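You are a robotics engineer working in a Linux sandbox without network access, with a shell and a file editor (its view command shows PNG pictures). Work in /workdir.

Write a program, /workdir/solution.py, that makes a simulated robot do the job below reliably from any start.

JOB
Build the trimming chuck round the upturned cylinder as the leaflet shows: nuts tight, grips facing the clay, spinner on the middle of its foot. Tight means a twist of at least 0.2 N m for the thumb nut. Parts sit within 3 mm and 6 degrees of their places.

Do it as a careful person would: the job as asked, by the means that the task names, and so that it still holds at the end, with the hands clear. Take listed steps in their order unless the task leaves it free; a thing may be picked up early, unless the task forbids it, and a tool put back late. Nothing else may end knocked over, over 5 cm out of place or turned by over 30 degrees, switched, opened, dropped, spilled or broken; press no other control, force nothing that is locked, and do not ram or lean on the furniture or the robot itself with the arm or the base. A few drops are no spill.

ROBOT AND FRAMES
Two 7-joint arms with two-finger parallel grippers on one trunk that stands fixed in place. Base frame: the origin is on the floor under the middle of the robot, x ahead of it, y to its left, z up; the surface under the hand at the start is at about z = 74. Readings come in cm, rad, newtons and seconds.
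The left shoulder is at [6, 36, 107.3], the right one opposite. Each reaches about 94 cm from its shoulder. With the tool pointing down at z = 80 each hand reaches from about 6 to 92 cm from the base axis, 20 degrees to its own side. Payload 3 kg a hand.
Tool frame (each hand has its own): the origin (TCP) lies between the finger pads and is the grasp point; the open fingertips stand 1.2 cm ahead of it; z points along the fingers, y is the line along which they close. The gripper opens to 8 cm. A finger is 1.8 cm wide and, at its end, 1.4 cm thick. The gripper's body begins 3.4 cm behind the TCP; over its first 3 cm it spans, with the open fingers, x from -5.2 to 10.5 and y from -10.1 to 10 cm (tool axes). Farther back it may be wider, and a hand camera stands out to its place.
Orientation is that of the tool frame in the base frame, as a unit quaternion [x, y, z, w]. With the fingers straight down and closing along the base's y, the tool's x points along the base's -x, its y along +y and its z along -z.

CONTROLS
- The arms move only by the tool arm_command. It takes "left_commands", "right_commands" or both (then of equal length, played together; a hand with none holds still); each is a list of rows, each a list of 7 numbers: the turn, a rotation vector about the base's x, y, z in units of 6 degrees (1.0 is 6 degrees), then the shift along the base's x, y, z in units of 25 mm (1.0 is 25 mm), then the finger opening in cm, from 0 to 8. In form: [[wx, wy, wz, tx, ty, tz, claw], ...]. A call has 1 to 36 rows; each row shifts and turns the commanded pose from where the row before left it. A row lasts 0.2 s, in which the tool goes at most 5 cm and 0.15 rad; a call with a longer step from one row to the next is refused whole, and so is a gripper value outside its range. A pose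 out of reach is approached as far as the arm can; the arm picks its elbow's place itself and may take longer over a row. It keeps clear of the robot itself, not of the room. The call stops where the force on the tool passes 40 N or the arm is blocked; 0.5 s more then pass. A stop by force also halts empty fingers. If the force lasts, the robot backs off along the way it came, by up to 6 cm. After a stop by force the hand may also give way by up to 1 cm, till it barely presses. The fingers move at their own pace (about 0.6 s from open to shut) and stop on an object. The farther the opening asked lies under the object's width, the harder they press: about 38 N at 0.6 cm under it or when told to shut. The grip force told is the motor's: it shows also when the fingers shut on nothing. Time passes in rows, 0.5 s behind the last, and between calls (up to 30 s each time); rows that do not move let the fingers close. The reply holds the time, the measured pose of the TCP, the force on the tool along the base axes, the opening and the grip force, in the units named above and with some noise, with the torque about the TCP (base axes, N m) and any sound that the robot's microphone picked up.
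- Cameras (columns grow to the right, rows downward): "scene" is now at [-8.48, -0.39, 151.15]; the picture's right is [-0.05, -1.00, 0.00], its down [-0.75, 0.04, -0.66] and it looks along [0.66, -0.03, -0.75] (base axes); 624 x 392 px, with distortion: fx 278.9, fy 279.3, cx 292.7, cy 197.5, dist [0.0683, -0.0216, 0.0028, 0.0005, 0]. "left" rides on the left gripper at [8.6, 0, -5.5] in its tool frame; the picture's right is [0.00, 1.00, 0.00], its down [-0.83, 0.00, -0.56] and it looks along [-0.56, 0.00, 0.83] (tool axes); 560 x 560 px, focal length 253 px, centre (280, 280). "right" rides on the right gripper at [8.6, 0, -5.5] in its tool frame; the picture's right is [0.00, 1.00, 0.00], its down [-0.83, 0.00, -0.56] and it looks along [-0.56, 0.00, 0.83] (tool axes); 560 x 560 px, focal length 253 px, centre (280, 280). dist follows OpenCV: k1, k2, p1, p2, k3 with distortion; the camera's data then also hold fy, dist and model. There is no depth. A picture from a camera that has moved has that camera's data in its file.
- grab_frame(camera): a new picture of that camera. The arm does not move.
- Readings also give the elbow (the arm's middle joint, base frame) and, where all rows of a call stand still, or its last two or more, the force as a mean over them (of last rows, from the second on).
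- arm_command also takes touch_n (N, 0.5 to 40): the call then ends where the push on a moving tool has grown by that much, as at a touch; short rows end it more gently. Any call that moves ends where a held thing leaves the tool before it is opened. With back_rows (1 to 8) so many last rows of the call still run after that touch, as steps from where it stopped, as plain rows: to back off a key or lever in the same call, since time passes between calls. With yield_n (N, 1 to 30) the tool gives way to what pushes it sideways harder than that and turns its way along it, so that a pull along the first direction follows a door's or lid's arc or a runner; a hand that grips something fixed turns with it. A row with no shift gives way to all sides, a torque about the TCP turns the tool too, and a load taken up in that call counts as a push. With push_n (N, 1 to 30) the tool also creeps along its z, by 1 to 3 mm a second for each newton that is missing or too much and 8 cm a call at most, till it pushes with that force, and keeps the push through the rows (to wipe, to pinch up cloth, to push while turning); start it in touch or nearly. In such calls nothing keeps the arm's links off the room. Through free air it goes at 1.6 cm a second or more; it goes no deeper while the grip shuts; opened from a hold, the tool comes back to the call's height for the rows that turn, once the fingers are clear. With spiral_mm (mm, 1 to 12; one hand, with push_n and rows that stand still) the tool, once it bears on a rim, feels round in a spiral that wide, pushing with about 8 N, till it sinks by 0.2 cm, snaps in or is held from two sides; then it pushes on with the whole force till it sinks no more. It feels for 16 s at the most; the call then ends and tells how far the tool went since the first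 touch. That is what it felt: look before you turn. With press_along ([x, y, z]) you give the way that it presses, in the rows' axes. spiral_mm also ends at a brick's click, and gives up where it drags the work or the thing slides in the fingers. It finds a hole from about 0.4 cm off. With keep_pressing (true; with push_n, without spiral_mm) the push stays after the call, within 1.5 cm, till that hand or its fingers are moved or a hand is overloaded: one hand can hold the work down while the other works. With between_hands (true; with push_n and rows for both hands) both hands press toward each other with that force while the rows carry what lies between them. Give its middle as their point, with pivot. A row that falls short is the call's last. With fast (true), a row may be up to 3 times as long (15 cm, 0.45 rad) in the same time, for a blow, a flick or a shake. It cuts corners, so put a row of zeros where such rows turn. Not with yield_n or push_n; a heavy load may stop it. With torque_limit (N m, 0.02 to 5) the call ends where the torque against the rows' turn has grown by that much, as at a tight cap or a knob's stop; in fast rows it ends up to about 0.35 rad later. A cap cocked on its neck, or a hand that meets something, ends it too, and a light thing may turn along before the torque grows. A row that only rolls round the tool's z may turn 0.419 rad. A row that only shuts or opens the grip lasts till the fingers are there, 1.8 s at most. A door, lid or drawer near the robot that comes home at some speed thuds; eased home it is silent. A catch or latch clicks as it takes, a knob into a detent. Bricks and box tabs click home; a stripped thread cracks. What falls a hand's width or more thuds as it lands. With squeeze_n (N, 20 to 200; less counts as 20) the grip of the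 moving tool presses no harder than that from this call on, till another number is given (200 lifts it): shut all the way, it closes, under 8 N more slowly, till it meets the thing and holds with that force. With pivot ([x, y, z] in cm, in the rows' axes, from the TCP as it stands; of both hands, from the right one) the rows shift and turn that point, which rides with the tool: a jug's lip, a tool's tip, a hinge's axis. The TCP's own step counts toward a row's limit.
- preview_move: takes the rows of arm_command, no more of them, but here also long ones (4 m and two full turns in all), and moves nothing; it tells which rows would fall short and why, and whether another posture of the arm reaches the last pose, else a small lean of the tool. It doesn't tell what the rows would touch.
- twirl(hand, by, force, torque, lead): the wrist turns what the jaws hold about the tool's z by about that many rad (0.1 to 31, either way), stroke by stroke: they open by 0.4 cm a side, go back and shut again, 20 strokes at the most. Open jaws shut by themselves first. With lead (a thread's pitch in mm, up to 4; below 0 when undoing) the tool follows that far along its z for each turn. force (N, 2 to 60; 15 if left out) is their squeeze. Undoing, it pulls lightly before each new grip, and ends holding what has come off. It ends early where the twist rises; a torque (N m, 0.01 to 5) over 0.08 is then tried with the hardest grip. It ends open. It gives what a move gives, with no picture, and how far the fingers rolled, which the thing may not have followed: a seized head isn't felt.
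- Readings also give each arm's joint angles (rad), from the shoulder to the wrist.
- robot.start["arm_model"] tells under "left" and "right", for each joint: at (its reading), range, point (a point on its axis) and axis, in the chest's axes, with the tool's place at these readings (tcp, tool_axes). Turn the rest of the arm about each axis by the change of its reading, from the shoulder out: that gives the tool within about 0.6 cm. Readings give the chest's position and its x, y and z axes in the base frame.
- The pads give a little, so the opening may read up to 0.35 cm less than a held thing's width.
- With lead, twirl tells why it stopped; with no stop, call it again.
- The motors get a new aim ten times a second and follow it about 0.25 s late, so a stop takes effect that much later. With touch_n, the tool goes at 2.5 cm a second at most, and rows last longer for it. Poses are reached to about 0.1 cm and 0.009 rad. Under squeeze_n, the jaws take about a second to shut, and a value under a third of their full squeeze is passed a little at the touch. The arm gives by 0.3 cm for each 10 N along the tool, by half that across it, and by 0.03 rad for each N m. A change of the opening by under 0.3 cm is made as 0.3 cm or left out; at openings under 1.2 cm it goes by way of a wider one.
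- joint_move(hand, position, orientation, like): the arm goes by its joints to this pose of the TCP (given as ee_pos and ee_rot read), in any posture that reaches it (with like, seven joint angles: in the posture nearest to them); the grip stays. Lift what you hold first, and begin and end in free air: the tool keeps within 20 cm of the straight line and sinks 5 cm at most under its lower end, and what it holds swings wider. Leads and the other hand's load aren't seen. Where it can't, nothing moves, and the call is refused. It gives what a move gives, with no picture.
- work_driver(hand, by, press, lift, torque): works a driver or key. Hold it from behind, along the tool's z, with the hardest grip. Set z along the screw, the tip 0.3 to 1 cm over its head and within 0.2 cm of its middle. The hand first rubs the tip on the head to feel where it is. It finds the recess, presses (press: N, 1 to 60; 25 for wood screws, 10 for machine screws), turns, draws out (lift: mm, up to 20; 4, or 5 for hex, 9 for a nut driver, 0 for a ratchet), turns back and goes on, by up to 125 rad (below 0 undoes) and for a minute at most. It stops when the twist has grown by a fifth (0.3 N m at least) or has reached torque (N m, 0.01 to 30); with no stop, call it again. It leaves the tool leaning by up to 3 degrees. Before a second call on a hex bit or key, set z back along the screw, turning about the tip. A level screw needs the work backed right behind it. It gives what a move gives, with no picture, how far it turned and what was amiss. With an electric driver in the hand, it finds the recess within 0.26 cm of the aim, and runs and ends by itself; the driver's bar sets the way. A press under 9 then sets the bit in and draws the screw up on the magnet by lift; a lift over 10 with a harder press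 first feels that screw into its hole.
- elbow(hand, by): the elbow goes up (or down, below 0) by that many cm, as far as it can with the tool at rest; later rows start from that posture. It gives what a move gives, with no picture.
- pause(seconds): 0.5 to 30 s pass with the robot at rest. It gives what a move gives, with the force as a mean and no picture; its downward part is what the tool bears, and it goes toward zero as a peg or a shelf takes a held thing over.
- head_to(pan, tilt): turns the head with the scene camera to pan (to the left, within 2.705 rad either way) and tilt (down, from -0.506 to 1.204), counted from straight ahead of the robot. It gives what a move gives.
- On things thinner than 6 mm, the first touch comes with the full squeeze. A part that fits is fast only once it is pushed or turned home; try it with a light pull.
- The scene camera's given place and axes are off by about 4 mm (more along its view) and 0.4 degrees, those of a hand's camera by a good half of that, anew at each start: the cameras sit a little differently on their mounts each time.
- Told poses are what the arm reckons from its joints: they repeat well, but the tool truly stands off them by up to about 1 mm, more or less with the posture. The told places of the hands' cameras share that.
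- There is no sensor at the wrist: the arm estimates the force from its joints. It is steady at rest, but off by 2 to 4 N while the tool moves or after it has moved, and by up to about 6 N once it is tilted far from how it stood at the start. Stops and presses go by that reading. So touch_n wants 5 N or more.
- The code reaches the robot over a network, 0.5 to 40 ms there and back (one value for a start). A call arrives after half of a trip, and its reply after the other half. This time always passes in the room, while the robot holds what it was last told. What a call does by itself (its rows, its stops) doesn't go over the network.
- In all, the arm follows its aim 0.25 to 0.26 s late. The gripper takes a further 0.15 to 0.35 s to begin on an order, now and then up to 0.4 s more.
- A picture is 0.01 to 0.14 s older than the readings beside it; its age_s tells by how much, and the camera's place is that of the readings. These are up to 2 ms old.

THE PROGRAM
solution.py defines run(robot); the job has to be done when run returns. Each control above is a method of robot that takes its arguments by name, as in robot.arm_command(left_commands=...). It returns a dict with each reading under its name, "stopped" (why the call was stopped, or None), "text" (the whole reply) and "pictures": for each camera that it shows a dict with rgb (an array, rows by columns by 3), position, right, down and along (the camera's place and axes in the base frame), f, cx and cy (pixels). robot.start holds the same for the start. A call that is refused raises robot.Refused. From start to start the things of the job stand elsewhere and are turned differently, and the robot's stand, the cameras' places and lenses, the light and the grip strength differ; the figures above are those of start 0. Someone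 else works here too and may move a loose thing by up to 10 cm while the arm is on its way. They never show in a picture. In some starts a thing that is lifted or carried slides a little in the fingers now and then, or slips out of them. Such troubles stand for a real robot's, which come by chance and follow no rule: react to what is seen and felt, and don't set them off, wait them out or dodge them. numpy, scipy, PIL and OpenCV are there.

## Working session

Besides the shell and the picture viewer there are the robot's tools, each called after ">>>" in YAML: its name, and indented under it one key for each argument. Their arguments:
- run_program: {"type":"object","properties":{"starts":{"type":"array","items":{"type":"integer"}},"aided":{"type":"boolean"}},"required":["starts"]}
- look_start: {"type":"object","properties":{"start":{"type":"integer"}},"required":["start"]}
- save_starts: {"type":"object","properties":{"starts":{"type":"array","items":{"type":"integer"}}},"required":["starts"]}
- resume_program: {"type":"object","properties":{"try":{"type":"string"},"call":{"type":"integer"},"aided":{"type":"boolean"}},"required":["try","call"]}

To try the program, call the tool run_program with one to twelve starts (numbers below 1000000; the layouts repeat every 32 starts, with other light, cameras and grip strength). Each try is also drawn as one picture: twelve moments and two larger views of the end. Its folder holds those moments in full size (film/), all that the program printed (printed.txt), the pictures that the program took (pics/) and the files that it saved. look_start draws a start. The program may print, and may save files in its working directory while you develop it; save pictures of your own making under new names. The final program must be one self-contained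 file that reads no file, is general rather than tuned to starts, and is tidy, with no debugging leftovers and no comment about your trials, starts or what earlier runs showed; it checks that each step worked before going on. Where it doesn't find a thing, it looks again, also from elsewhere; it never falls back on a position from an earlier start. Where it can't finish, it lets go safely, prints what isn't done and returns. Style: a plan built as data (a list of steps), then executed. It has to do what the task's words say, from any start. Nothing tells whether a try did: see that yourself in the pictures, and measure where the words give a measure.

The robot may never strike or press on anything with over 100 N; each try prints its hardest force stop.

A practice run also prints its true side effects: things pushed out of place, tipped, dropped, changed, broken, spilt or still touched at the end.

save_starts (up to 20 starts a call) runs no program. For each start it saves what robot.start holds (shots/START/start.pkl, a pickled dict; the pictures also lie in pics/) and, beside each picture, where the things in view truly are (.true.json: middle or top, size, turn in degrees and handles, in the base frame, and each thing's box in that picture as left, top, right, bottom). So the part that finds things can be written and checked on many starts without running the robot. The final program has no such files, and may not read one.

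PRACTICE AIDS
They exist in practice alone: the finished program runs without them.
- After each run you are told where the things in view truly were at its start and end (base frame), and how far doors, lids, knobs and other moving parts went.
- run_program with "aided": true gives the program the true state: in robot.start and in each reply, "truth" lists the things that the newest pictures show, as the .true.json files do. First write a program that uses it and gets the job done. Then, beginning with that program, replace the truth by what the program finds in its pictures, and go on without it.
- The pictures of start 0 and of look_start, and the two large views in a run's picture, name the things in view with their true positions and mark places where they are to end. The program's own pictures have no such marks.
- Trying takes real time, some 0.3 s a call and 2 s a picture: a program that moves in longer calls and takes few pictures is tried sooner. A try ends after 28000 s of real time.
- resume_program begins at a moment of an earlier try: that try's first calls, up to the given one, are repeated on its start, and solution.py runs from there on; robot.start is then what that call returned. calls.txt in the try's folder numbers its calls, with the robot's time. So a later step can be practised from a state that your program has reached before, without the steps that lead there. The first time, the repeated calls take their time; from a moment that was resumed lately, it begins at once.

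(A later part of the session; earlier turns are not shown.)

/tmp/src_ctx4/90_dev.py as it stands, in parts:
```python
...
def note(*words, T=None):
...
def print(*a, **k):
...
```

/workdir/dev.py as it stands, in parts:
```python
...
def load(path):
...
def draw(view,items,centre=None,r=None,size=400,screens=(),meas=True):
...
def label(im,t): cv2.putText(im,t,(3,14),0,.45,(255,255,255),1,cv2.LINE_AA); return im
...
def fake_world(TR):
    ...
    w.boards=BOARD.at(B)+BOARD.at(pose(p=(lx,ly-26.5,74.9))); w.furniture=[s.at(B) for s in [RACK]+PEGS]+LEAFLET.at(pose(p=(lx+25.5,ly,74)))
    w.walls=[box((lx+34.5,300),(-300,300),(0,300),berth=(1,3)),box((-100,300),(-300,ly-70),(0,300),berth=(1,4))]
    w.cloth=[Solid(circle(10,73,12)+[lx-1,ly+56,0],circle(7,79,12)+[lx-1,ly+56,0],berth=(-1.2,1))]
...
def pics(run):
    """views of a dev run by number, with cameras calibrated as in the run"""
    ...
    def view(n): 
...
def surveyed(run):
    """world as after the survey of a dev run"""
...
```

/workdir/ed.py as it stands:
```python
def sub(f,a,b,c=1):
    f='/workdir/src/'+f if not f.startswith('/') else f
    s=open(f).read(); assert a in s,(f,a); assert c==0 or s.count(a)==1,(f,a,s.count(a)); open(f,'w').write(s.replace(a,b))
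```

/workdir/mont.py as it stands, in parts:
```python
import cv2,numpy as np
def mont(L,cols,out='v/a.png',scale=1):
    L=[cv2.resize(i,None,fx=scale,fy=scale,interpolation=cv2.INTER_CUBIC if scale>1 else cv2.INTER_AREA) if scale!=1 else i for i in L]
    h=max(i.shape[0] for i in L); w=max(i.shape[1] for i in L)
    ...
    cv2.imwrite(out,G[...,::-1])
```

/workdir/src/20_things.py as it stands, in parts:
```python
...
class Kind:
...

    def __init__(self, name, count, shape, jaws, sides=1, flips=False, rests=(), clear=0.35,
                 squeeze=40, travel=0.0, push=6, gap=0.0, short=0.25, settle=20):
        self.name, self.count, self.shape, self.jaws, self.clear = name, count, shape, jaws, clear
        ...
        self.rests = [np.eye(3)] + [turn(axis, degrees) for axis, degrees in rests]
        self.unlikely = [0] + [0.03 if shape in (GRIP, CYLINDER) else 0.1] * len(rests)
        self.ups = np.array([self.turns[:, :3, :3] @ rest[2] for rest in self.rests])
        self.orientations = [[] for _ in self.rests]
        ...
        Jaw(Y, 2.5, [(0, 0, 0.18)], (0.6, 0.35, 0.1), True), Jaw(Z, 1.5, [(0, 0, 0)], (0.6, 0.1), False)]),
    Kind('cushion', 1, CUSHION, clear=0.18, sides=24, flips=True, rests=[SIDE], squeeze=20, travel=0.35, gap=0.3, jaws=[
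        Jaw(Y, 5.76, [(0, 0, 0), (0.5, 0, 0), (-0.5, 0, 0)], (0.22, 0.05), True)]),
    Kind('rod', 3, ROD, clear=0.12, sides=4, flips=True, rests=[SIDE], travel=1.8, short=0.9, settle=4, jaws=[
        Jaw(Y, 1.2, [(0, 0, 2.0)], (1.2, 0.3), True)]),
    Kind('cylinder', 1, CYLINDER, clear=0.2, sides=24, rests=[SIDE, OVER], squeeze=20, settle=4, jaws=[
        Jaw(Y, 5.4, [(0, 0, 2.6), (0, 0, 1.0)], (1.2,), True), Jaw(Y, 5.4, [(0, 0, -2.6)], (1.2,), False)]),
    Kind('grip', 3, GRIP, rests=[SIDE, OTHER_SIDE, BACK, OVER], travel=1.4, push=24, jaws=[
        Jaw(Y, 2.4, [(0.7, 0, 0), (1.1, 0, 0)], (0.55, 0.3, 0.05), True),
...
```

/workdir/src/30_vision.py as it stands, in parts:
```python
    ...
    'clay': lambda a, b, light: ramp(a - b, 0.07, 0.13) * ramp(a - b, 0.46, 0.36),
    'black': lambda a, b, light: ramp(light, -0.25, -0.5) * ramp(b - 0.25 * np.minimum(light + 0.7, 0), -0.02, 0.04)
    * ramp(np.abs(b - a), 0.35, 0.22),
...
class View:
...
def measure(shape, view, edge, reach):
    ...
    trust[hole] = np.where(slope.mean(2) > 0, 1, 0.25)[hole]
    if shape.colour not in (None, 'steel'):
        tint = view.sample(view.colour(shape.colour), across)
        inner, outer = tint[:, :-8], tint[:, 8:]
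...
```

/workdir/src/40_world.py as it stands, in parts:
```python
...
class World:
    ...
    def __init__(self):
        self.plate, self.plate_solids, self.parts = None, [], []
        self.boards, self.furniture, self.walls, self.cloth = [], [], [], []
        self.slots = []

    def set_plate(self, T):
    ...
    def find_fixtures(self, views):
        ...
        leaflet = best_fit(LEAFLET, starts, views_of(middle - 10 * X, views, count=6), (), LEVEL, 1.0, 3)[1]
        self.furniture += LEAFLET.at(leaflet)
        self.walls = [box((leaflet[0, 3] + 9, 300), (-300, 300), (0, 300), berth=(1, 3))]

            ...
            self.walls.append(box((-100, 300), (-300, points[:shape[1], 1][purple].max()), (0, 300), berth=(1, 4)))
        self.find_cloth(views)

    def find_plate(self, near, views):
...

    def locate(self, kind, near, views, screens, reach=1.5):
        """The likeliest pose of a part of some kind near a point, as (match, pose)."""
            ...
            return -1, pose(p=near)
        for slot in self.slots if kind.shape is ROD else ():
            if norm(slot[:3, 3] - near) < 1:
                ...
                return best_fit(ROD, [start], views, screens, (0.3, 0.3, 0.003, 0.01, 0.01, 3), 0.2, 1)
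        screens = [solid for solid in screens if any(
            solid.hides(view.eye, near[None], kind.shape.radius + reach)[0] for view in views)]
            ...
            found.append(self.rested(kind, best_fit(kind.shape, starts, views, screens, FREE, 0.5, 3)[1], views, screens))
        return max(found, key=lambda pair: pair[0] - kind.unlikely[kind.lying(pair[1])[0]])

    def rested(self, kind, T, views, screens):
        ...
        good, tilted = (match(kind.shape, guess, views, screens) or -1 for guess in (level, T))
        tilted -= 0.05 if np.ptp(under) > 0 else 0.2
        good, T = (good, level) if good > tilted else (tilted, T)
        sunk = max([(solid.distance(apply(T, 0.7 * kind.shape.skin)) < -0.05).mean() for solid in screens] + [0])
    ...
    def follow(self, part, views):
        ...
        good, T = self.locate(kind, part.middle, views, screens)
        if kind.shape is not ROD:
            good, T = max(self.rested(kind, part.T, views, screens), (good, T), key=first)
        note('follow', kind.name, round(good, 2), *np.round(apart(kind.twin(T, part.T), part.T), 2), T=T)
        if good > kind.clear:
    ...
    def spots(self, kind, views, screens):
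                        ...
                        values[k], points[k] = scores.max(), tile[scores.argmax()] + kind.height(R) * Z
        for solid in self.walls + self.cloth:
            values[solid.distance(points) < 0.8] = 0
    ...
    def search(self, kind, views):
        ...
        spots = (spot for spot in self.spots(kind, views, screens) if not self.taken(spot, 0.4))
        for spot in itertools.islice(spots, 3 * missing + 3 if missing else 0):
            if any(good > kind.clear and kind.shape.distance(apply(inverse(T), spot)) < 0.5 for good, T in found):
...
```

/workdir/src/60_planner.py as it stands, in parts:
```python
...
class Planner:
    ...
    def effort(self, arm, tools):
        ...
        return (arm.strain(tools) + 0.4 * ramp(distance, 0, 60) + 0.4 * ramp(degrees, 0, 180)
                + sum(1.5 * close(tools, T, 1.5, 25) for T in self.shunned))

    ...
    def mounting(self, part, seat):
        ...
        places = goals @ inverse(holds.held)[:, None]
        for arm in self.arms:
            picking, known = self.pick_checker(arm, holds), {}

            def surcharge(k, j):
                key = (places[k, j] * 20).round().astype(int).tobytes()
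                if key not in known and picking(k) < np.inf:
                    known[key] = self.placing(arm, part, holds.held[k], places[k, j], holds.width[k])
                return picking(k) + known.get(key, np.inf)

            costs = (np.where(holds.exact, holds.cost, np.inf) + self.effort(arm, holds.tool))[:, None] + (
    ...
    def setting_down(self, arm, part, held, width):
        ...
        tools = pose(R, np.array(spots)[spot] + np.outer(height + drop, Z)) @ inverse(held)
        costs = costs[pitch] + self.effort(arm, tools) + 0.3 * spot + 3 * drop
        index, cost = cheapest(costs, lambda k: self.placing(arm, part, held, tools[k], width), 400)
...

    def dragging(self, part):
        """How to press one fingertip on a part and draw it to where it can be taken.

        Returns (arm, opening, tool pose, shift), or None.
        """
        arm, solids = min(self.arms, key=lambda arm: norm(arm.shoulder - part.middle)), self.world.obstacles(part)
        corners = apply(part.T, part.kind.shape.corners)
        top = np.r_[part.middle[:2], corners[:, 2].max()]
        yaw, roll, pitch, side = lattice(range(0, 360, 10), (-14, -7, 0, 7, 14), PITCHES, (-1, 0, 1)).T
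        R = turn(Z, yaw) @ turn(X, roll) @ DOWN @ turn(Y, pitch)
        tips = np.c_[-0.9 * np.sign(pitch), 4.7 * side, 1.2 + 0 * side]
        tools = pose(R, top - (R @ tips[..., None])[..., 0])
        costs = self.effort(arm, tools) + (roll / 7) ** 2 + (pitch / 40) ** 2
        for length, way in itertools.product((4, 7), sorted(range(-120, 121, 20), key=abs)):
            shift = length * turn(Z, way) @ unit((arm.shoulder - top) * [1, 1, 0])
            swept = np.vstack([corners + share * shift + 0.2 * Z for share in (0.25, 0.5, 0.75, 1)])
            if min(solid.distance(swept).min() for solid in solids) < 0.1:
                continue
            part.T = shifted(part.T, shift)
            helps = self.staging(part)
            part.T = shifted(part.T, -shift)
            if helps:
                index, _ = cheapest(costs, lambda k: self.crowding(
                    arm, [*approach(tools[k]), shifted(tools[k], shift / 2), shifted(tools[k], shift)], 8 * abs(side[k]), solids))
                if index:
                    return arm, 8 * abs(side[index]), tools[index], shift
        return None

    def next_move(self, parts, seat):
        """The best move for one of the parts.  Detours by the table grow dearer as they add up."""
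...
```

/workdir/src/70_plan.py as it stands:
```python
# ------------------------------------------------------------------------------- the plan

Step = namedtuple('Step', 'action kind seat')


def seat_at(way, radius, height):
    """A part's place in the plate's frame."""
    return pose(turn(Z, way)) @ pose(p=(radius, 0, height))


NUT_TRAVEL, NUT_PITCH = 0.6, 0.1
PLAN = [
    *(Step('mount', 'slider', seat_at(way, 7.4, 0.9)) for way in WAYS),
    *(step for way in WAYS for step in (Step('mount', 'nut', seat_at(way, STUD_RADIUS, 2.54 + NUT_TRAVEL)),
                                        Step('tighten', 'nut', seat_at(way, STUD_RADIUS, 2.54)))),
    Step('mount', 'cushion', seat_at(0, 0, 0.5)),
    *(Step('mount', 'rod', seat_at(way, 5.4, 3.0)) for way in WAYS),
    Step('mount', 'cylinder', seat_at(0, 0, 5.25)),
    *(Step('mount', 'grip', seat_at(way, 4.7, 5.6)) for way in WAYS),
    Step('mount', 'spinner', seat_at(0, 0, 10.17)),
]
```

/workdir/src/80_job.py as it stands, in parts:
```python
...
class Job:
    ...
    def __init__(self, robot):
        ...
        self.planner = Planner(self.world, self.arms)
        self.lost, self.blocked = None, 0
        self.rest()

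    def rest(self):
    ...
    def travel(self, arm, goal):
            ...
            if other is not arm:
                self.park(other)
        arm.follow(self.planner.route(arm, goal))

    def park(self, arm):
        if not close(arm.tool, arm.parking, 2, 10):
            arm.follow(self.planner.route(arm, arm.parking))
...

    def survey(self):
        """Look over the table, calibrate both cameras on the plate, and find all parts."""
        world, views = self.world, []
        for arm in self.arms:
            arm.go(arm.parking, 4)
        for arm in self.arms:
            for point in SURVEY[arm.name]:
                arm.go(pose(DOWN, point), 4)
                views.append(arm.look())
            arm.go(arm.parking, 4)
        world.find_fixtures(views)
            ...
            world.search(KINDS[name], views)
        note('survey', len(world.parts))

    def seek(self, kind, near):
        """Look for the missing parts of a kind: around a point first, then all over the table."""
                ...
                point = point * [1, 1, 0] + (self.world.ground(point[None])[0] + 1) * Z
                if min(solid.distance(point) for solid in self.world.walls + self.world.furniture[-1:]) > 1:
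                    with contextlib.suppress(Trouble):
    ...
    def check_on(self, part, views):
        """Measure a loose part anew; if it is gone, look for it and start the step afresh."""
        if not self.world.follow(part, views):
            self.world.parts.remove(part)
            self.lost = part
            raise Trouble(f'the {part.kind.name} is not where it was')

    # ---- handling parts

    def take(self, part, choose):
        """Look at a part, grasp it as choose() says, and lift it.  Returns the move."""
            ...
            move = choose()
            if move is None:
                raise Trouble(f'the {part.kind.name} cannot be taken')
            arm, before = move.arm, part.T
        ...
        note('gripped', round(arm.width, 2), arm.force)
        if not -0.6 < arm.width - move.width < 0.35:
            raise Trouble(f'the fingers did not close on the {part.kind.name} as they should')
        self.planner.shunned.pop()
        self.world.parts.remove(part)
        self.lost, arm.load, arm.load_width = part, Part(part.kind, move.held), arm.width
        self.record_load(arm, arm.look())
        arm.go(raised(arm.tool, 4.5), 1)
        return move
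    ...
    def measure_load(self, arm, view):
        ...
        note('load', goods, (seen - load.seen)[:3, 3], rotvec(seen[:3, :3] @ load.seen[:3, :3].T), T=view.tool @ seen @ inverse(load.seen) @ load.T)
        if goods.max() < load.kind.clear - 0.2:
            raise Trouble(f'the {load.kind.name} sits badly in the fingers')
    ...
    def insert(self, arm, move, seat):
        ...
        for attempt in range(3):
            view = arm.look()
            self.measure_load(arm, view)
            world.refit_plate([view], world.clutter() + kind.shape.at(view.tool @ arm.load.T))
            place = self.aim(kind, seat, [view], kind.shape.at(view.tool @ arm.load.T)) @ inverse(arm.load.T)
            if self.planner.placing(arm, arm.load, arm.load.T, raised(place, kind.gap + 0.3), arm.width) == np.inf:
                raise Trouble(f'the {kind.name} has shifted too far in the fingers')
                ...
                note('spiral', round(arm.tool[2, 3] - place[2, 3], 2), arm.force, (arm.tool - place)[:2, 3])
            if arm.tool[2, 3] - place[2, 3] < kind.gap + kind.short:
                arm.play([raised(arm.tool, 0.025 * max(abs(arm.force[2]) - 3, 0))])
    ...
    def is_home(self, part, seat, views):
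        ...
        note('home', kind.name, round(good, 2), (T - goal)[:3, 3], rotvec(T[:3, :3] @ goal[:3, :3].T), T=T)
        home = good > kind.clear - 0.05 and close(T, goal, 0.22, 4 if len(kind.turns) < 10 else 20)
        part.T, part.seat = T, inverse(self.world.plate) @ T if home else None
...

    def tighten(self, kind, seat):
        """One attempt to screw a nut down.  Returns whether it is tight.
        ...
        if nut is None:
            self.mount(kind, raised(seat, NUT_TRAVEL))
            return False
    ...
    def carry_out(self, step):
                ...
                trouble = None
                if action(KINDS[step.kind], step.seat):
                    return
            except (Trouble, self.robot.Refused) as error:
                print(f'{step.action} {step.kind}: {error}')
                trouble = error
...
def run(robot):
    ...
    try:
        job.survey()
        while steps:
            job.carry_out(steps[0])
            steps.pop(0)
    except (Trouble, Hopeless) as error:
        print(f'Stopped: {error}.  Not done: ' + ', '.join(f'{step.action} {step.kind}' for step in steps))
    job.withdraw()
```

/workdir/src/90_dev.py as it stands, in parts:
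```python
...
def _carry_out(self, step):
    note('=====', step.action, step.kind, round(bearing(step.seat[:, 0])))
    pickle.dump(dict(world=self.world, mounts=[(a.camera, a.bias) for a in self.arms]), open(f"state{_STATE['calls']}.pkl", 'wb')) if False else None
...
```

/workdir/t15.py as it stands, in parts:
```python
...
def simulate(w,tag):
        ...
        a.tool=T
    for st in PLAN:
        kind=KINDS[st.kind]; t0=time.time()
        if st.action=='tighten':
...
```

```bash
cd /workdir && cat > x3.py <<'E'
exec(open('dev.py').read())
w,pl,V=surveyed('021_start14')
pickle.dump(w,open('/tmp/w14.pkl','wb'))
p=max(w.loose(KINDS['nut']),key=lambda p:p.middle[0]); T0=p.T; arm=pl.arms[1]; solids=w.obstacles(p)
top=np.r_[p.middle[:2],75.48]
yaw, roll, pitch, side = lattice(range(0, 360, 10), (-14, -7, 0, 7, 14), PITCHES, (-1, 0, 1)).T
R = turn(Z, yaw) @ turn(X, roll) @ DOWN @ turn(Y, pitch)
tips = np.c_[-0.9 * np.sign(pitch), 4.7 * side, 1.2 + 0 * side]
tools = pose(R, top - (R @ tips[..., None])[..., 0])
ok=[k for k in np.flatnonzero(np.isfinite(arm.strain(tools))) if pl.crowding(arm,approach(tools[k]),8*abs(side[k]),solids)<np.inf]
print([(int(yaw[k]),int(roll[k]),int(pitch[k]),int(side[k])) for k in ok])
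for dy in (0,2,4,6,8,10):
    row=[]
    for dx in (0,-2,-4,-6):
        p.T=shifted(T0,[dx,dy,0]); m=pl.staging(p); sh=np.array([dx,dy,0.])
        n=sum(pl.crowding(arm,[shifted(tools[k],sh/2),shifted(tools[k],sh)],8*abs(side[k]),solids)<np.inf for k in ok)
        row.append(('-' if m is None else '%.0f'%m.cost)+f'/{n}')
    print(dy,row)
E
python3 x3.py
```

```text
[(180, 7, 40, 1)]
0 ['-/1', '-/0', '12/0', '8/0']
2 ['-/1', '-/1', '12/0', '8/0']
4 ['-/0', '-/1', '11/0', '8/0']
6 ['12/0', '9/0', '8/0', '7/0']
8 ['12/0', '10/0', '8/0', '7/0']
10 ['14/0', '10/0', '8/0', '7/0']
```

```bash
cd /workdir && python3 - <<'E'
from ed import sub
s=open('src/60_planner.py').read()
a=s.index('    def dragging'); b=s.index('    def next_move')
s=s[:a]+'''    def dragging(self, part):
        """How to press one fingertip on a low part and draw it into the open: (arm, opening, tool, shift), or None."""
        arm, solids = min(self.arms, key=lambda arm: norm(arm.shoulder - part.middle)), self.world.obstacles(part)
        corners = apply(part.T, part.kind.shape.corners)
        top = np.r_[part.middle[:2], corners[:, 2].max()]
        yaw, roll, pitch, side = lattice(range(0, 360, 5), span(14, 7), span(56, 4), (-1, 0, 1)).T
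        R = turn(Z, yaw) @ turn(X, roll) @ DOWN @ turn(Y, pitch)
        tips = np.c_[-0.9 * np.sign(pitch), 4.7 * side, 1.2 + 0 * side]
        tools, openings = pose(R, top - (R @ tips[..., None])[..., 0]), 8 * np.abs(side)
        costs = self.effort(arm, tools) + (roll / 7) ** 2 + (pitch / 40) ** 2
        crowding = functools.cache(lambda k: self.crowding(arm, approach(tools[k]), openings[k], solids))

        def hardship(point):
            return (max(norm(point - arm.shoulder) - 84, 0) - min(self.world.leaflet.distance(point), 14)
                    - min([solid.distance(point) for solid in self.world.screens(part)] + [6]))

        shifts = [length * turn(Z, way)[:, 0] for length in (4.5, 2.5) for way in range(0, 360, 20)]
        for shift in sorted(shifts, key=lambda shift: hardship(top + shift)) if np.ptp(corners[:, 2]) < 3.5 else ():
            steps = np.outer((0.33, 0.67, 1), shift)
            swept = (corners + 0.2 * Z + steps[:, None]).reshape(-1, 3)
            if hardship(top + shift) < hardship(top) - 1 and min(solid.distance(swept).min() for solid in solids) > 0.1:
                index, _ = cheapest(costs, lambda k: crowding(k) + (
                    crowding(k) < np.inf and self.crowding(arm, shifted(tools[k], steps), openings[k], solids)))
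                if index:
                    return arm, openings[index], tools[index], shift
        return None

'''+s[b:]
open('src/60_planner.py','w').write(s)
sub('40_world.py','''        self.furniture += LEAFLET.at(leaflet)
''','''        self.leaflet = LEAFLET.at(leaflet)[0]
        self.furniture.append(self.leaflet)
''')
sub('40_world.py','''        self.slots = []
''','''        self.leaflet, self.slots = None, []
''')
sub('80_job.py','self.world.walls + self.world.furniture[-1:]','self.world.walls + [self.world.leaflet]')
sub('/workdir/dev.py',"    w.walls=[box((lx+34.5","    w.leaflet=w.furniture[-1]; w.walls=[box((lx+34.5")
E
cat > x3.py <<'E'
exec(open('dev.py').read())
w=pickle.load(open('/tmp/w14.pkl','rb')); w.leaflet=w.furniture[-1]
arms=[Arm(None,'right'),Arm(None,'left')]
for a in arms: a.tool=a.parking; a.width=8
pl=Planner(w,arms)
p=max(w.loose(KINDS['nut']),key=lambda p:p.middle[0])
for k in range(4):
    if pl.staging(p): print('takeable'); break
    t=time.time(); m=pl.dragging(p)
    if not m: print(None); break
    a,op,T,sh=m
    print('%.0fs'%(time.time()-t),'lean',lean(T).round(),'pos',T[:3,3],'y',T[:3,1],'open',op,'shift',sh,'spare',a.posture(T).spare.round(2),np.sort([g-b[0] for g,b in pl.gaps(a,approach(T),op,w.obstacles(p))])[:3])
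    a.tool=a.parking; a.opening=8; print(len(pl.route(a,backed(T,5)))); a.tool=raised(shifted(T,sh),4); p.T=shifted(p.T,sh); print(len(pl.route(a,a.parking)))
E
python3 x3.py
```

```text
Traceback (most recent call last):
  File "/workdir/x3.py", line 6, in <module>
    p=max(w.loose(KINDS['nut']),key=lambda p:p.middle[0])
ValueError: max() iterable argument is empty
```

```bash
cd /workdir && sed -i "s/^arms=/for q in w.parts: q.kind=KINDS[q.kind.name]\narms=/" x3.py && python3 x3.py
```

```text
3s lean 37.0 pos [93.71 44.73 76.39] y [-0.   -0.99  0.12] open 8.0 shift [-3.45  2.89  0.  ] spare 0.23 [0.16 0.33 3.59]
28
28
0s lean 20.0 pos [87.9  46.88 76.91] y [-0.57  0.82  0.  ] open 8.0 shift [-2.25  3.9   0.  ] spare 2.57 [0.45 0.91 1.21]
16
16
takeable
```

```bash
cd /workdir && cat > x4.py <<'E'
exec(open('dev.py').read())
import re
for run in sys.argv[1:]:
    V=pics(run); out=[]
    ns=list(range(1,5))+[int(m[1]) for l in open(f'runs/{run}/log.txt') if (m:=re.match(r'\[\d+s c\d+ p(\d+)\] (follow cushion|home cushion|load)',l))]
    for n in sorted(set(ns)):
        v=V(n); R=[t for t in v.truth or [] if 'cushion' in t['name']]
        if not R or R[0]['tilt']>3: continue
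        T=pose(p=R[0]['centre']); P=apply(T,circle(1.8,.45,12))
        if norm(v.eye-T[:3,3])>(40 if n<5 else 21) or v.sees(P).mean()<.9 or (n>5 and T[2,3]>76.6 and T[2,3]<77 and len(out)>5): continue
        c=v.sample(v.chroma(),v.project(P)[0][:,None])[:,0]; c=np.median(c,0)-np.r_[np.median(v.camera.casts[:6],0),0]
        F=fit(CUSHION,T,[v],(),LEVEL)
        out.append(f"{n}:z{T[2,3]:.0f} {c[0]:.2f},{c[1]:.2f},{c[2]:.1f} m{match(CUSHION,F,[v]):.2f}")
    print(run,' | '.join(out[:8]))
E
python3 x4.py 020_start3 020_start7 020_start9 020_start13 018_start2 018_start4 018_start6 018_start10 022_start14 021_start15
```

```text
020_start3 2:z75 -0.02,0.10,-0.6 m0.79 | 31:z75 -0.02,0.10,-0.7 m0.61 | 32:z75 -0.02,0.09,-0.7 m0.61 | 47:z75 -0.02,0.09,-0.8 m0.55 | 49:z75 -0.03,0.10,-0.7 m0.61 | 50:z75 -0.02,0.09,-0.7 m0.53 | 52:z80 0.03,0.02,-1.1 m0.18
020_start7 2:z75 -0.01,0.09,-0.8 m0.78 | 3:z75 -0.01,0.09,-0.5 m0.51 | 53:z75 -0.01,0.10,-0.7 m0.69 | 54:z75 -0.01,0.09,-0.7 m0.54 | 56:z80 -0.01,0.09,-1.0 m0.22 | 57:z77 -0.01,0.09,-0.8 m0.50
020_start9 56:z75 -0.01,0.09,-0.8 m0.49 | 57:z75 0.01,0.07,-0.4 m0.02 | 59:z75 -0.01,0.09,-0.6 m0.37 | 60:z75 0.01,0.07,-0.4 m-0.01 | 62:z75 -0.01,0.09,-0.6 m0.40 | 63:z75 0.02,0.08,-0.5 m0.15 | 65:z80 0.01,0.06,-1.2 m0.29
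020_start13 2:z75 -0.00,0.10,-0.8 m0.51 | 50:z75 0.01,0.07,-1.0 m0.68 | 51:z75 0.01,0.07,-1.1 m0.67 | 53:z80 0.00,0.04,-1.3 m0.24 | 54:z77 0.02,0.07,-1.1 m0.56 | 58:z77 0.02,0.07,-0.8 m0.22
018_start2 3:z74 0.01,0.07,-0.8 m0.87 | 51:z74 0.03,0.07,-0.9 m0.82 | 52:z74 0.02,0.05,-1.0 m0.74 | 53:z80 0.01,0.08,-1.2 m0.26 | 54:z77 -0.01,0.08,-0.9 m0.39 | 55:z77 -0.01,0.10,-0.6 m0.57 | 58:z80 0.00,0.08,-0.9 m0.25 | 63:z81 -0.01,0.07,-1.0 m0.21
018_start4 1:z75 -0.01,0.10,-0.9 m0.69 | 2:z75 -0.01,0.08,-0.9 m0.46 | 51:z75 -0.01,0.07,-1.0 m0.58 | 52:z75 -0.01,0.08,-1.0 m0.59 | 53:z80 0.01,0.04,-1.4 m0.31 | 54:z77 0.00,0.08,-1.1 m0.38
018_start6 1:z74 -0.01,0.09,-0.7 m0.54 | 57:z74 -0.01,0.07,-0.9 m0.76 | 58:z74 -0.01,0.06,-0.8 m0.70 | 59:z80 -0.00,0.06,-1.2 m0.12 | 60:z77 -0.00,0.07,-1.0 m0.52
018_start10 
022_start14 
021_start15 1:z74 0.00,0.08,-1.0 m0.79 | 4:z74 -0.00,0.09,-0.6 m0.80
```

```bash
cd /workdir && cat > x1.py <<'E'
exec(open('dev.py').read())
V=pics('020_start9'); ims=[]
for n in (56,57,60):
    v=V(n); T=pose(p=[t for t in v.truth if 'cushion' in t['name']][0]['centre']); F=fit(CUSHION,T,[v],(),LEVEL)
    ims.append(draw(v,[(CUSHION,F)],F[:3,3],5))
    rgb=v.rgb; v.rgb=np.dstack([v.colour('black')*255]*3); ims.append(draw(v,[],F[:3,3],5)); v.rgb=rgb
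mont(ims[::2]+ims[1::2],3)
E
rm -f v/a.png; python3 x1.py
```

```text
(no output)
```

View /workdir/v/a.png

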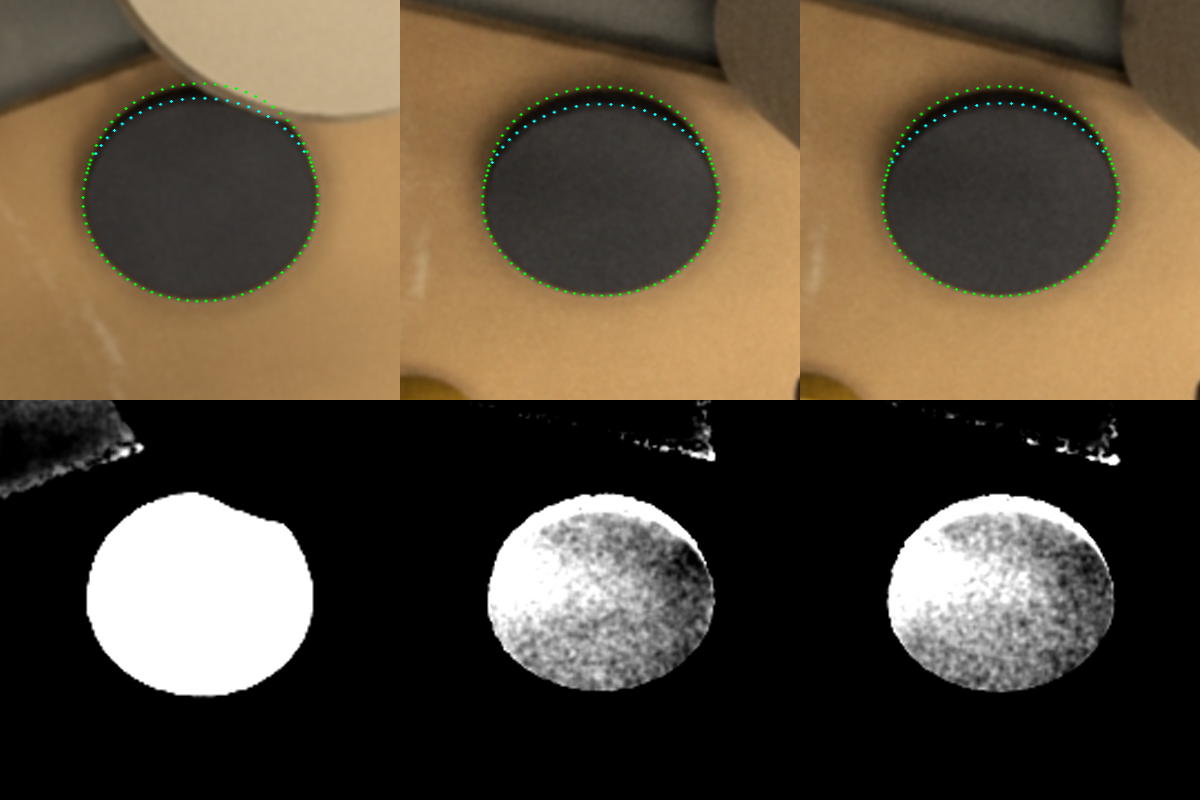

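```bash
cd /workdir && python3 - <<'E'
from ed import sub
sub('30_vision.py',"ramp(light, -0.25, -0.5)","ramp(light, -0.18, -0.4)")
sub('30_vision.py','''    if shape.colour not in (None, 'steel'):
        tint = view.sample(view.colour(shape.colour), across)''','''    if shape.colour not in (None, 'steel', 'black'):
        tint = view.sample(view.colour(shape.colour), across)''')
E
python3 x4.py 020_start3 020_start7 020_start9 020_start13 018_start2 018_start4 018_start6 | sed 's/ -\?0\.[0-9]*,[^ ]* / /g'; cat w8.py | head -50
```

```text
020_start3 2:z75 m0.88 | 31:z75 m0.74 | 32:z75 m0.76 | 47:z75 m0.68 | 49:z75 m0.76 | 50:z75 m0.67 | 52:z80 m0.25
020_start7 2:z75 m0.81 | 3:z75 m0.86 | 53:z75 m0.82 | 54:z75 m0.62 | 56:z80 m0.30 | 57:z77 m0.57
020_start9 56:z75 m0.67 | 57:z75 m0.60 | 59:z75 m0.64 | 60:z75 m0.59 | 62:z75 m0.71 | 63:z75 m0.63 | 65:z80 m0.25
020_start13 2:z75 m0.70 | 50:z75 m0.80 | 51:z75 m0.76 | 53:z80 m0.28 | 54:z77 m0.67 | 58:z77 m0.19
018_start2 3:z74 m0.88 | 51:z74 m0.84 | 52:z74 m0.78 | 53:z80 m0.32 | 54:z77 m0.45 | 55:z77 m0.66 | 58:z80 m0.34 | 63:z81 m0.28
018_start4 1:z75 m0.84 | 2:z75 m0.60 | 51:z75 m0.75 | 52:z75 m0.69 | 53:z80 m0.36 | 54:z77 m0.51
018_start6 1:z74 m0.55 | 57:z74 m0.79 | 58:z74 m0.72 | 59:z80 m0.03 | 60:z77 m0.60
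import re,numpy as np
np.set_printoptions(precision=2,suppress=True,linewidth=200)
for s in (3,7,9,13):
    L=open(f'runs/020_start{s}/log.txt').read().split('\n'); f=None
    for i,l in enumerate(L):
        m=re.search(r'true (\w+) err \[([^\]]*)\]',l)
        if ' follow ' in l and m: f=np.array(m[2].split(),float)
        if ' record ' in l and m and m[1] in('nut','slider'):
            r=np.array(m[2].split(),float); rec=np.array(re.findall(r'\[([^\]]*)\]',l)[1].split(),float)
            t=[x.split('touch')[1].split()[0] for x in L[i:i+5] if 'touch' in x]
            print(s,m[1],'follow err',f,'drift',r-f,'rec',rec,'touch',t[:1])
```

```bash
cd /workdir && python3 - <<'E'
from ed import sub
sub('20_things.py',"CUSHION, clear=0.18","CUSHION, clear=0.3")
sub('20_things.py',"ROD, clear=0.12","ROD, clear=0.25")
sub('20_things.py',"""        self.unlikely = [0] + [0.03 if shape in (GRIP, CYLINDER) else 0.1] * len(rests)
""","""        self.doubts = doubts or [0] + [0.1] * len(rests)
""")
sub('20_things.py',"clear=0.35,\n                 squeeze=40,","doubts=None, clear=0.35,\n                 squeeze=40,")
sub('20_things.py',"flips=True, rests=[SIDE], travel=1.8,","flips=True, rests=[SIDE], doubts=(0.2, 0), travel=1.8,")
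sub('20_things.py',"rests=[SIDE, OVER], squeeze=20,","rests=[SIDE, OVER], doubts=(0, 0.03, 0.03), squeeze=20,")
sub('20_things.py',"rests=[SIDE, OTHER_SIDE, BACK, OVER], travel","rests=[SIDE, OTHER_SIDE, BACK, OVER], doubts=(0, 0.03, 0.03, 0.03, 0.03), travel")
s=open('src/40_world.py').read()
a=s.index("        for slot in self.slots if kind.shape is ROD else ():"); b=s.index("        screens = [solid for solid in screens if any(")
s=s[:a]+'''        if self.slot_at(kind, near) is not None:
            slot = self.slot_at(kind, near)
            start = slot[:3, :3], slot[:3, 3] + lattice(span(0.6, 0.1), span(0.6, 0.1), [0])
            good, T = best_fit(ROD, [start], views, screens, (0.3, 0.3, 0.003, 0.01, 0.01, 3), 0.2, 1)
            return good + 0.15, T
'''+s[b:]
open('src/40_world.py','w').write(s)
sub('40_world.py','''    def locate(''','''    def slot_at(self, kind, point):
        return next((slot for slot in self.slots if kind.shape is ROD and norm(slot[:3, 3] - point) < 1), None)

    def locate(''')
sub('40_world.py','''        return max(found, key=lambda pair: pair[0] - kind.unlikely[kind.lying(pair[1])[0]])
''','''        return max(((good - kind.doubts[kind.lying(T)[0]], T) for good, T in found), key=first)
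''')
sub('40_world.py','''        tilted -= 0.05 if np.ptp(under) > 0 else 0.2
''','''        tilted -= (0.05 if np.ptp(under) > 0 else 0.2) + (apply(T, kind.shape.corners)[:, 2].min() < under.min() - 0.5)
''')
sub('40_world.py','''        if kind.shape is not ROD:
            good, T = max(self.rested(kind, part.T, views, screens), (good, T), key=first)
''','''        if self.slot_at(kind, part.middle) is None:
            again, near = self.rested(kind, part.T, views, screens)
            good, T = max((again - kind.doubts[kind.lying(near)[0]] * (kind.shape is not ROD), near), (good, T), key=first)
''')
sub('40_world.py','for solid in self.walls + self.cloth:','for solid in self.walls + self.cloth + [self.leaflet]:')
sub('40_world.py','itertools.islice(spots, 3 * missing + 3 if missing else 0)','itertools.islice(spots, 3 * missing + (9 if kind.shape is ROD else 3) if missing else 0)')
sub('80_job.py','if goods.max() < load.kind.clear - 0.2:',"if goods.max() < 0.15 and shape.colour in ('blue', 'red', 'yellow'):")
sub('80_job.py','''        self.lost, arm.load, arm.load_width = part, Part(part.kind, move.held), arm.width
        self.record_load(arm, arm.look())
''','''        view = arm.look()
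        drift = (inverse(view.tool) @ pick @ move.held - move.held)[:3, 3] * [1, 0, 1]
        self.lost, arm.load, arm.load_width = part, Part(part.kind, shifted(move.held, drift)), arm.width
        self.record_load(arm, view)
''')
sub('80_job.py','''        if not -0.6 < arm.width - move.width < 0.35:
''','''        if arm.width < 0.3:
            self.lose(part)
        if not -0.6 < arm.width - move.width < 0.35:
''')
sub('80_job.py','''        if not self.world.follow(part, views):
            self.world.parts.remove(part)
            self.lost = part
            raise Trouble(f'the {part.kind.name} is not where it was')
''','''        if not self.world.follow(part, views):
            self.lose(part)

    def lose(self, part):
        self.world.parts.remove(part)
        self.lost = part
        raise Trouble(f'the {part.kind.name} is not where it was')
''')
sub('80_job.py','if arm.tool[2, 3] - place[2, 3] < kind.gap + kind.short:','if -0.6 < arm.tool[2, 3] - place[2, 3] < kind.gap + kind.short:')
sub('80_job.py','home = good > kind.clear - 0.05 and','home = good > 0.7 * kind.clear and')
sub('80_job.py','''        if move is None:
            return self.clear_way(''','''        if move is None and any(map(self.drag, parts)):
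            return False
        if move is None:
            return self.clear_way(''')
sub('60_planner.py','''        costs = costs[pitch] + self.effort(arm, tools)''','''        costs = np.minimum(costs, 60 + (pitches / 30) ** 2)[pitch] + self.effort(arm, tools)''')
E
cat > x1.py <<'E'
exec(open('dev.py').read())
import re
ims=[]
for run in ('020_start3','020_start7','020_start9','020_start13'):
    V=pics(run); k=0
    for l in open(f'runs/{run}/log.txt'):
        m=re.match(r'\[\d+s c\d+ p(\d+)\] move slider',l)
        if not m: continue
        v=V(int(m[1])); R=[t for t in v.truth if 'slider' in t['name']]
        t=min(R,key=lambda t:norm(v.project(np.array(t['centre']))[0]-[280,260])); k+=1
        if k in (2,3,6): ims.append(label(draw(v,[],np.array(t['centre']),4,size=330),f"{run[4:]} {m[1]}"))
mont(ims,4)
E
rm -f v/a.png; python3 x1.py
```

```text
(no output)
```

View /workdir/v/a.png

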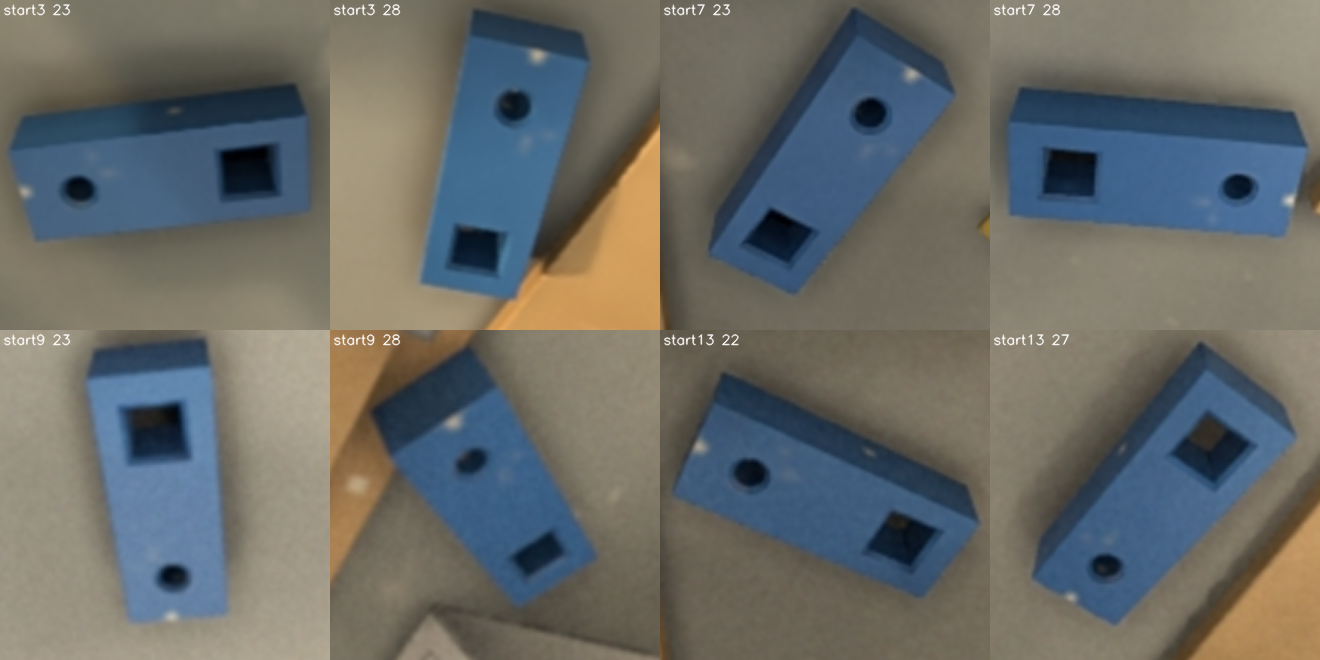

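```bash
cd /workdir && python3 - <<'E'
from ed import sub
sub('60_planner.py','sum(1.5 * close(tools, T, 1.5, 25) for T in self.shunned)','sum(1.5 * close(tools, T, 6.5, 20) for T in self.shunned)')
sub('80_job.py','''                self.park(other)
        arm.follow(self.planner.route(arm, goal))
''','''                self.park(other)
        self.planner.shunned.append(goal)
        arm.follow(self.planner.route(arm, goal))
        self.planner.shunned.pop()
''')
sub('80_job.py','''    def survey(self):
        """Look over the table, calibrate both cameras on the plate, and find all parts."""
        world, views = self.world, []
        for arm in self.arms:
            arm.go(arm.parking, 4)
        for arm in self.arms:
            for point in SURVEY[arm.name]:
                arm.go(pose(DOWN, point), 4)
''','''    def survey(self):
        """Look over the table, calibrate both cameras on the plate, and find all parts."""
        world, views = self.world, []
        elsewhere = next(self.survey_shifts)
        for arm in self.arms:
            arm.go(arm.parking, 4)
        for arm in self.arms:
            for point in SURVEY[arm.name]:
                arm.go(pose(DOWN, np.add(point, elsewhere)), 4)
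''')
sub('80_job.py','''        note('survey', len(world.parts))
''','''        note('survey', len(world.parts))
        return True
''')
sub('80_job.py','''        self.lost, self.blocked = None, 0
''','''        self.lost, self.blocked = None, 0
        self.survey_shifts = itertools.cycle([(0, 0, 0), (-4, 4, 3), (-2, -4, -3)])
''')
sub('80_job.py','if action(KINDS[step.kind], step.seat):','if action(*step.arguments):')
sub('80_job.py',"print(f'{step.action} {step.kind}: {error}')","print(f'{step.name}: {error}')")
sub('80_job.py',"""    try:
        job.survey()
""","""    try:
""")
sub('80_job.py',"""', '.join(f'{step.action} {step.kind}' for step in steps))""","""', '.join(step.name for step in steps))""")
sub('80_job.py',"except (Trouble, Hopeless) as error:\n        print(f'Stopped","except Hopeless as error:\n        print(f'Stopped")
sub('80_job.py','''    def tighten(self, kind, seat):''','''    def tighten(self, seat):''')
sub('80_job.py','''self.mount(kind, raised(seat, NUT_TRAVEL))''','''self.mount(KINDS['nut'], raised(seat, NUT_TRAVEL))''')
sub('80_job.py','''                for arm in self.arms:
                    self.park(arm)
                return
''','''                for arm in self.arms:
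                    self.park(arm)
                return
        for arm in self.arms:
            with contextlib.suppress(Trouble, self.robot.Refused):
                if arm.load:
                    arm.feel(raised(arm.tool, TABLE - arm.tool[2, 3]), 6, 0.4)
                    self.let_go(arm, 10)
''')
open('src/70_plan.py','w').write('''# ------------------------------------------------------------------------------- the plan

# A step is the method of Job with that name, and its arguments.
Step = namedtuple('Step', 'name action arguments')
NUT_TRAVEL, NUT_PITCH = 0.6, 0.1


def seat_at(way, radius, height):
    """A part's place in the plate's frame."""
    return pose(turn(Z, way)) @ pose(p=(radius, 0, height))


def mount_step(name, way, radius, height):
    return Step(f'mount a {name}', 'mount', (KINDS[name], seat_at(way, radius, height)))


PLAN = [
    Step('find the parts', 'survey', ()),
    *(mount_step('slider', way, 7.4, 0.9) for way in WAYS),
    *(step for way in WAYS for step in (mount_step('nut', way, STUD_RADIUS, 2.54 + NUT_TRAVEL),
                                        Step('tighten a nut', 'tighten', (seat_at(way, STUD_RADIUS, 2.54),)))),
    mount_step('cushion', 0, 0, 0.5),
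    *(mount_step('rod', way, 5.4, 3.0) for way in WAYS),
    mount_step('cylinder', 0, 0, 5.25),
    *(mount_step('grip', way, 4.7, 5.6) for way in WAYS),
    mount_step('spinner', 0, 0, 10.17),
]
''')
sub('90_dev.py',"note('=====', step.action, step.kind, round(bearing(step.seat[:, 0])))","note('=====', step.name, step.arguments and round(bearing(step.arguments[-1][:, 0])))")
sub('40_world.py',"        self.find_cloth(views)\n","        self.cloth = []\n        self.find_cloth(views)\n")
s=open('t15.py').read()
s=s.replace("for st in PLAN:\n","for st in PLAN[1:]:\n        st=namedtuple('S','action kind seat')(st.action,st.name.split()[-1],st.arguments[-1])\n")
open('t15.py','w').write(s)
E
./build.sh; python3 t15.py 3 7 | cut -c1-600
```

```text
1825 solution.py
3 23s sli.l0>0(1) sli.l0>0(2) sli.l0>0(3) nut.l0>0(1) ~l8/36 nut.l0>0(1) ~l0/180 nut.l8>8(2) ~l0/180 cus.l0>0(2) rod.l0>0(0) rod.l0>0(1) rod.l0>0(1) cyl.l16>16(3) gri.l0>0(1) STAGE.r0>0(6)[11s] gri.l0>0(1)[11s] gri.r0>0(1) spi.l0>0(1)
7 28s sli.l8>8(2) sli.l0>0(1) sli.l0>0(1) nut.l8>8(3) ~l16/72 nut.l0>0(1) ~l0/180 STAGE.l32>24(10) nut.l0>0(1) ~l0/180 cus.l0>0(2) rod.l0>0(1) rod.l0>0(1) rod.l0>0(1) cyl.r0>0(1) gri.r8>8(3) STAGE.r0>0(6) gri.r0>0(1) STAGE.l40>33(16) STAGE.l24>51(9)[14s] gri.r0>0(1)[14s] spi.r0>0(1)
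```

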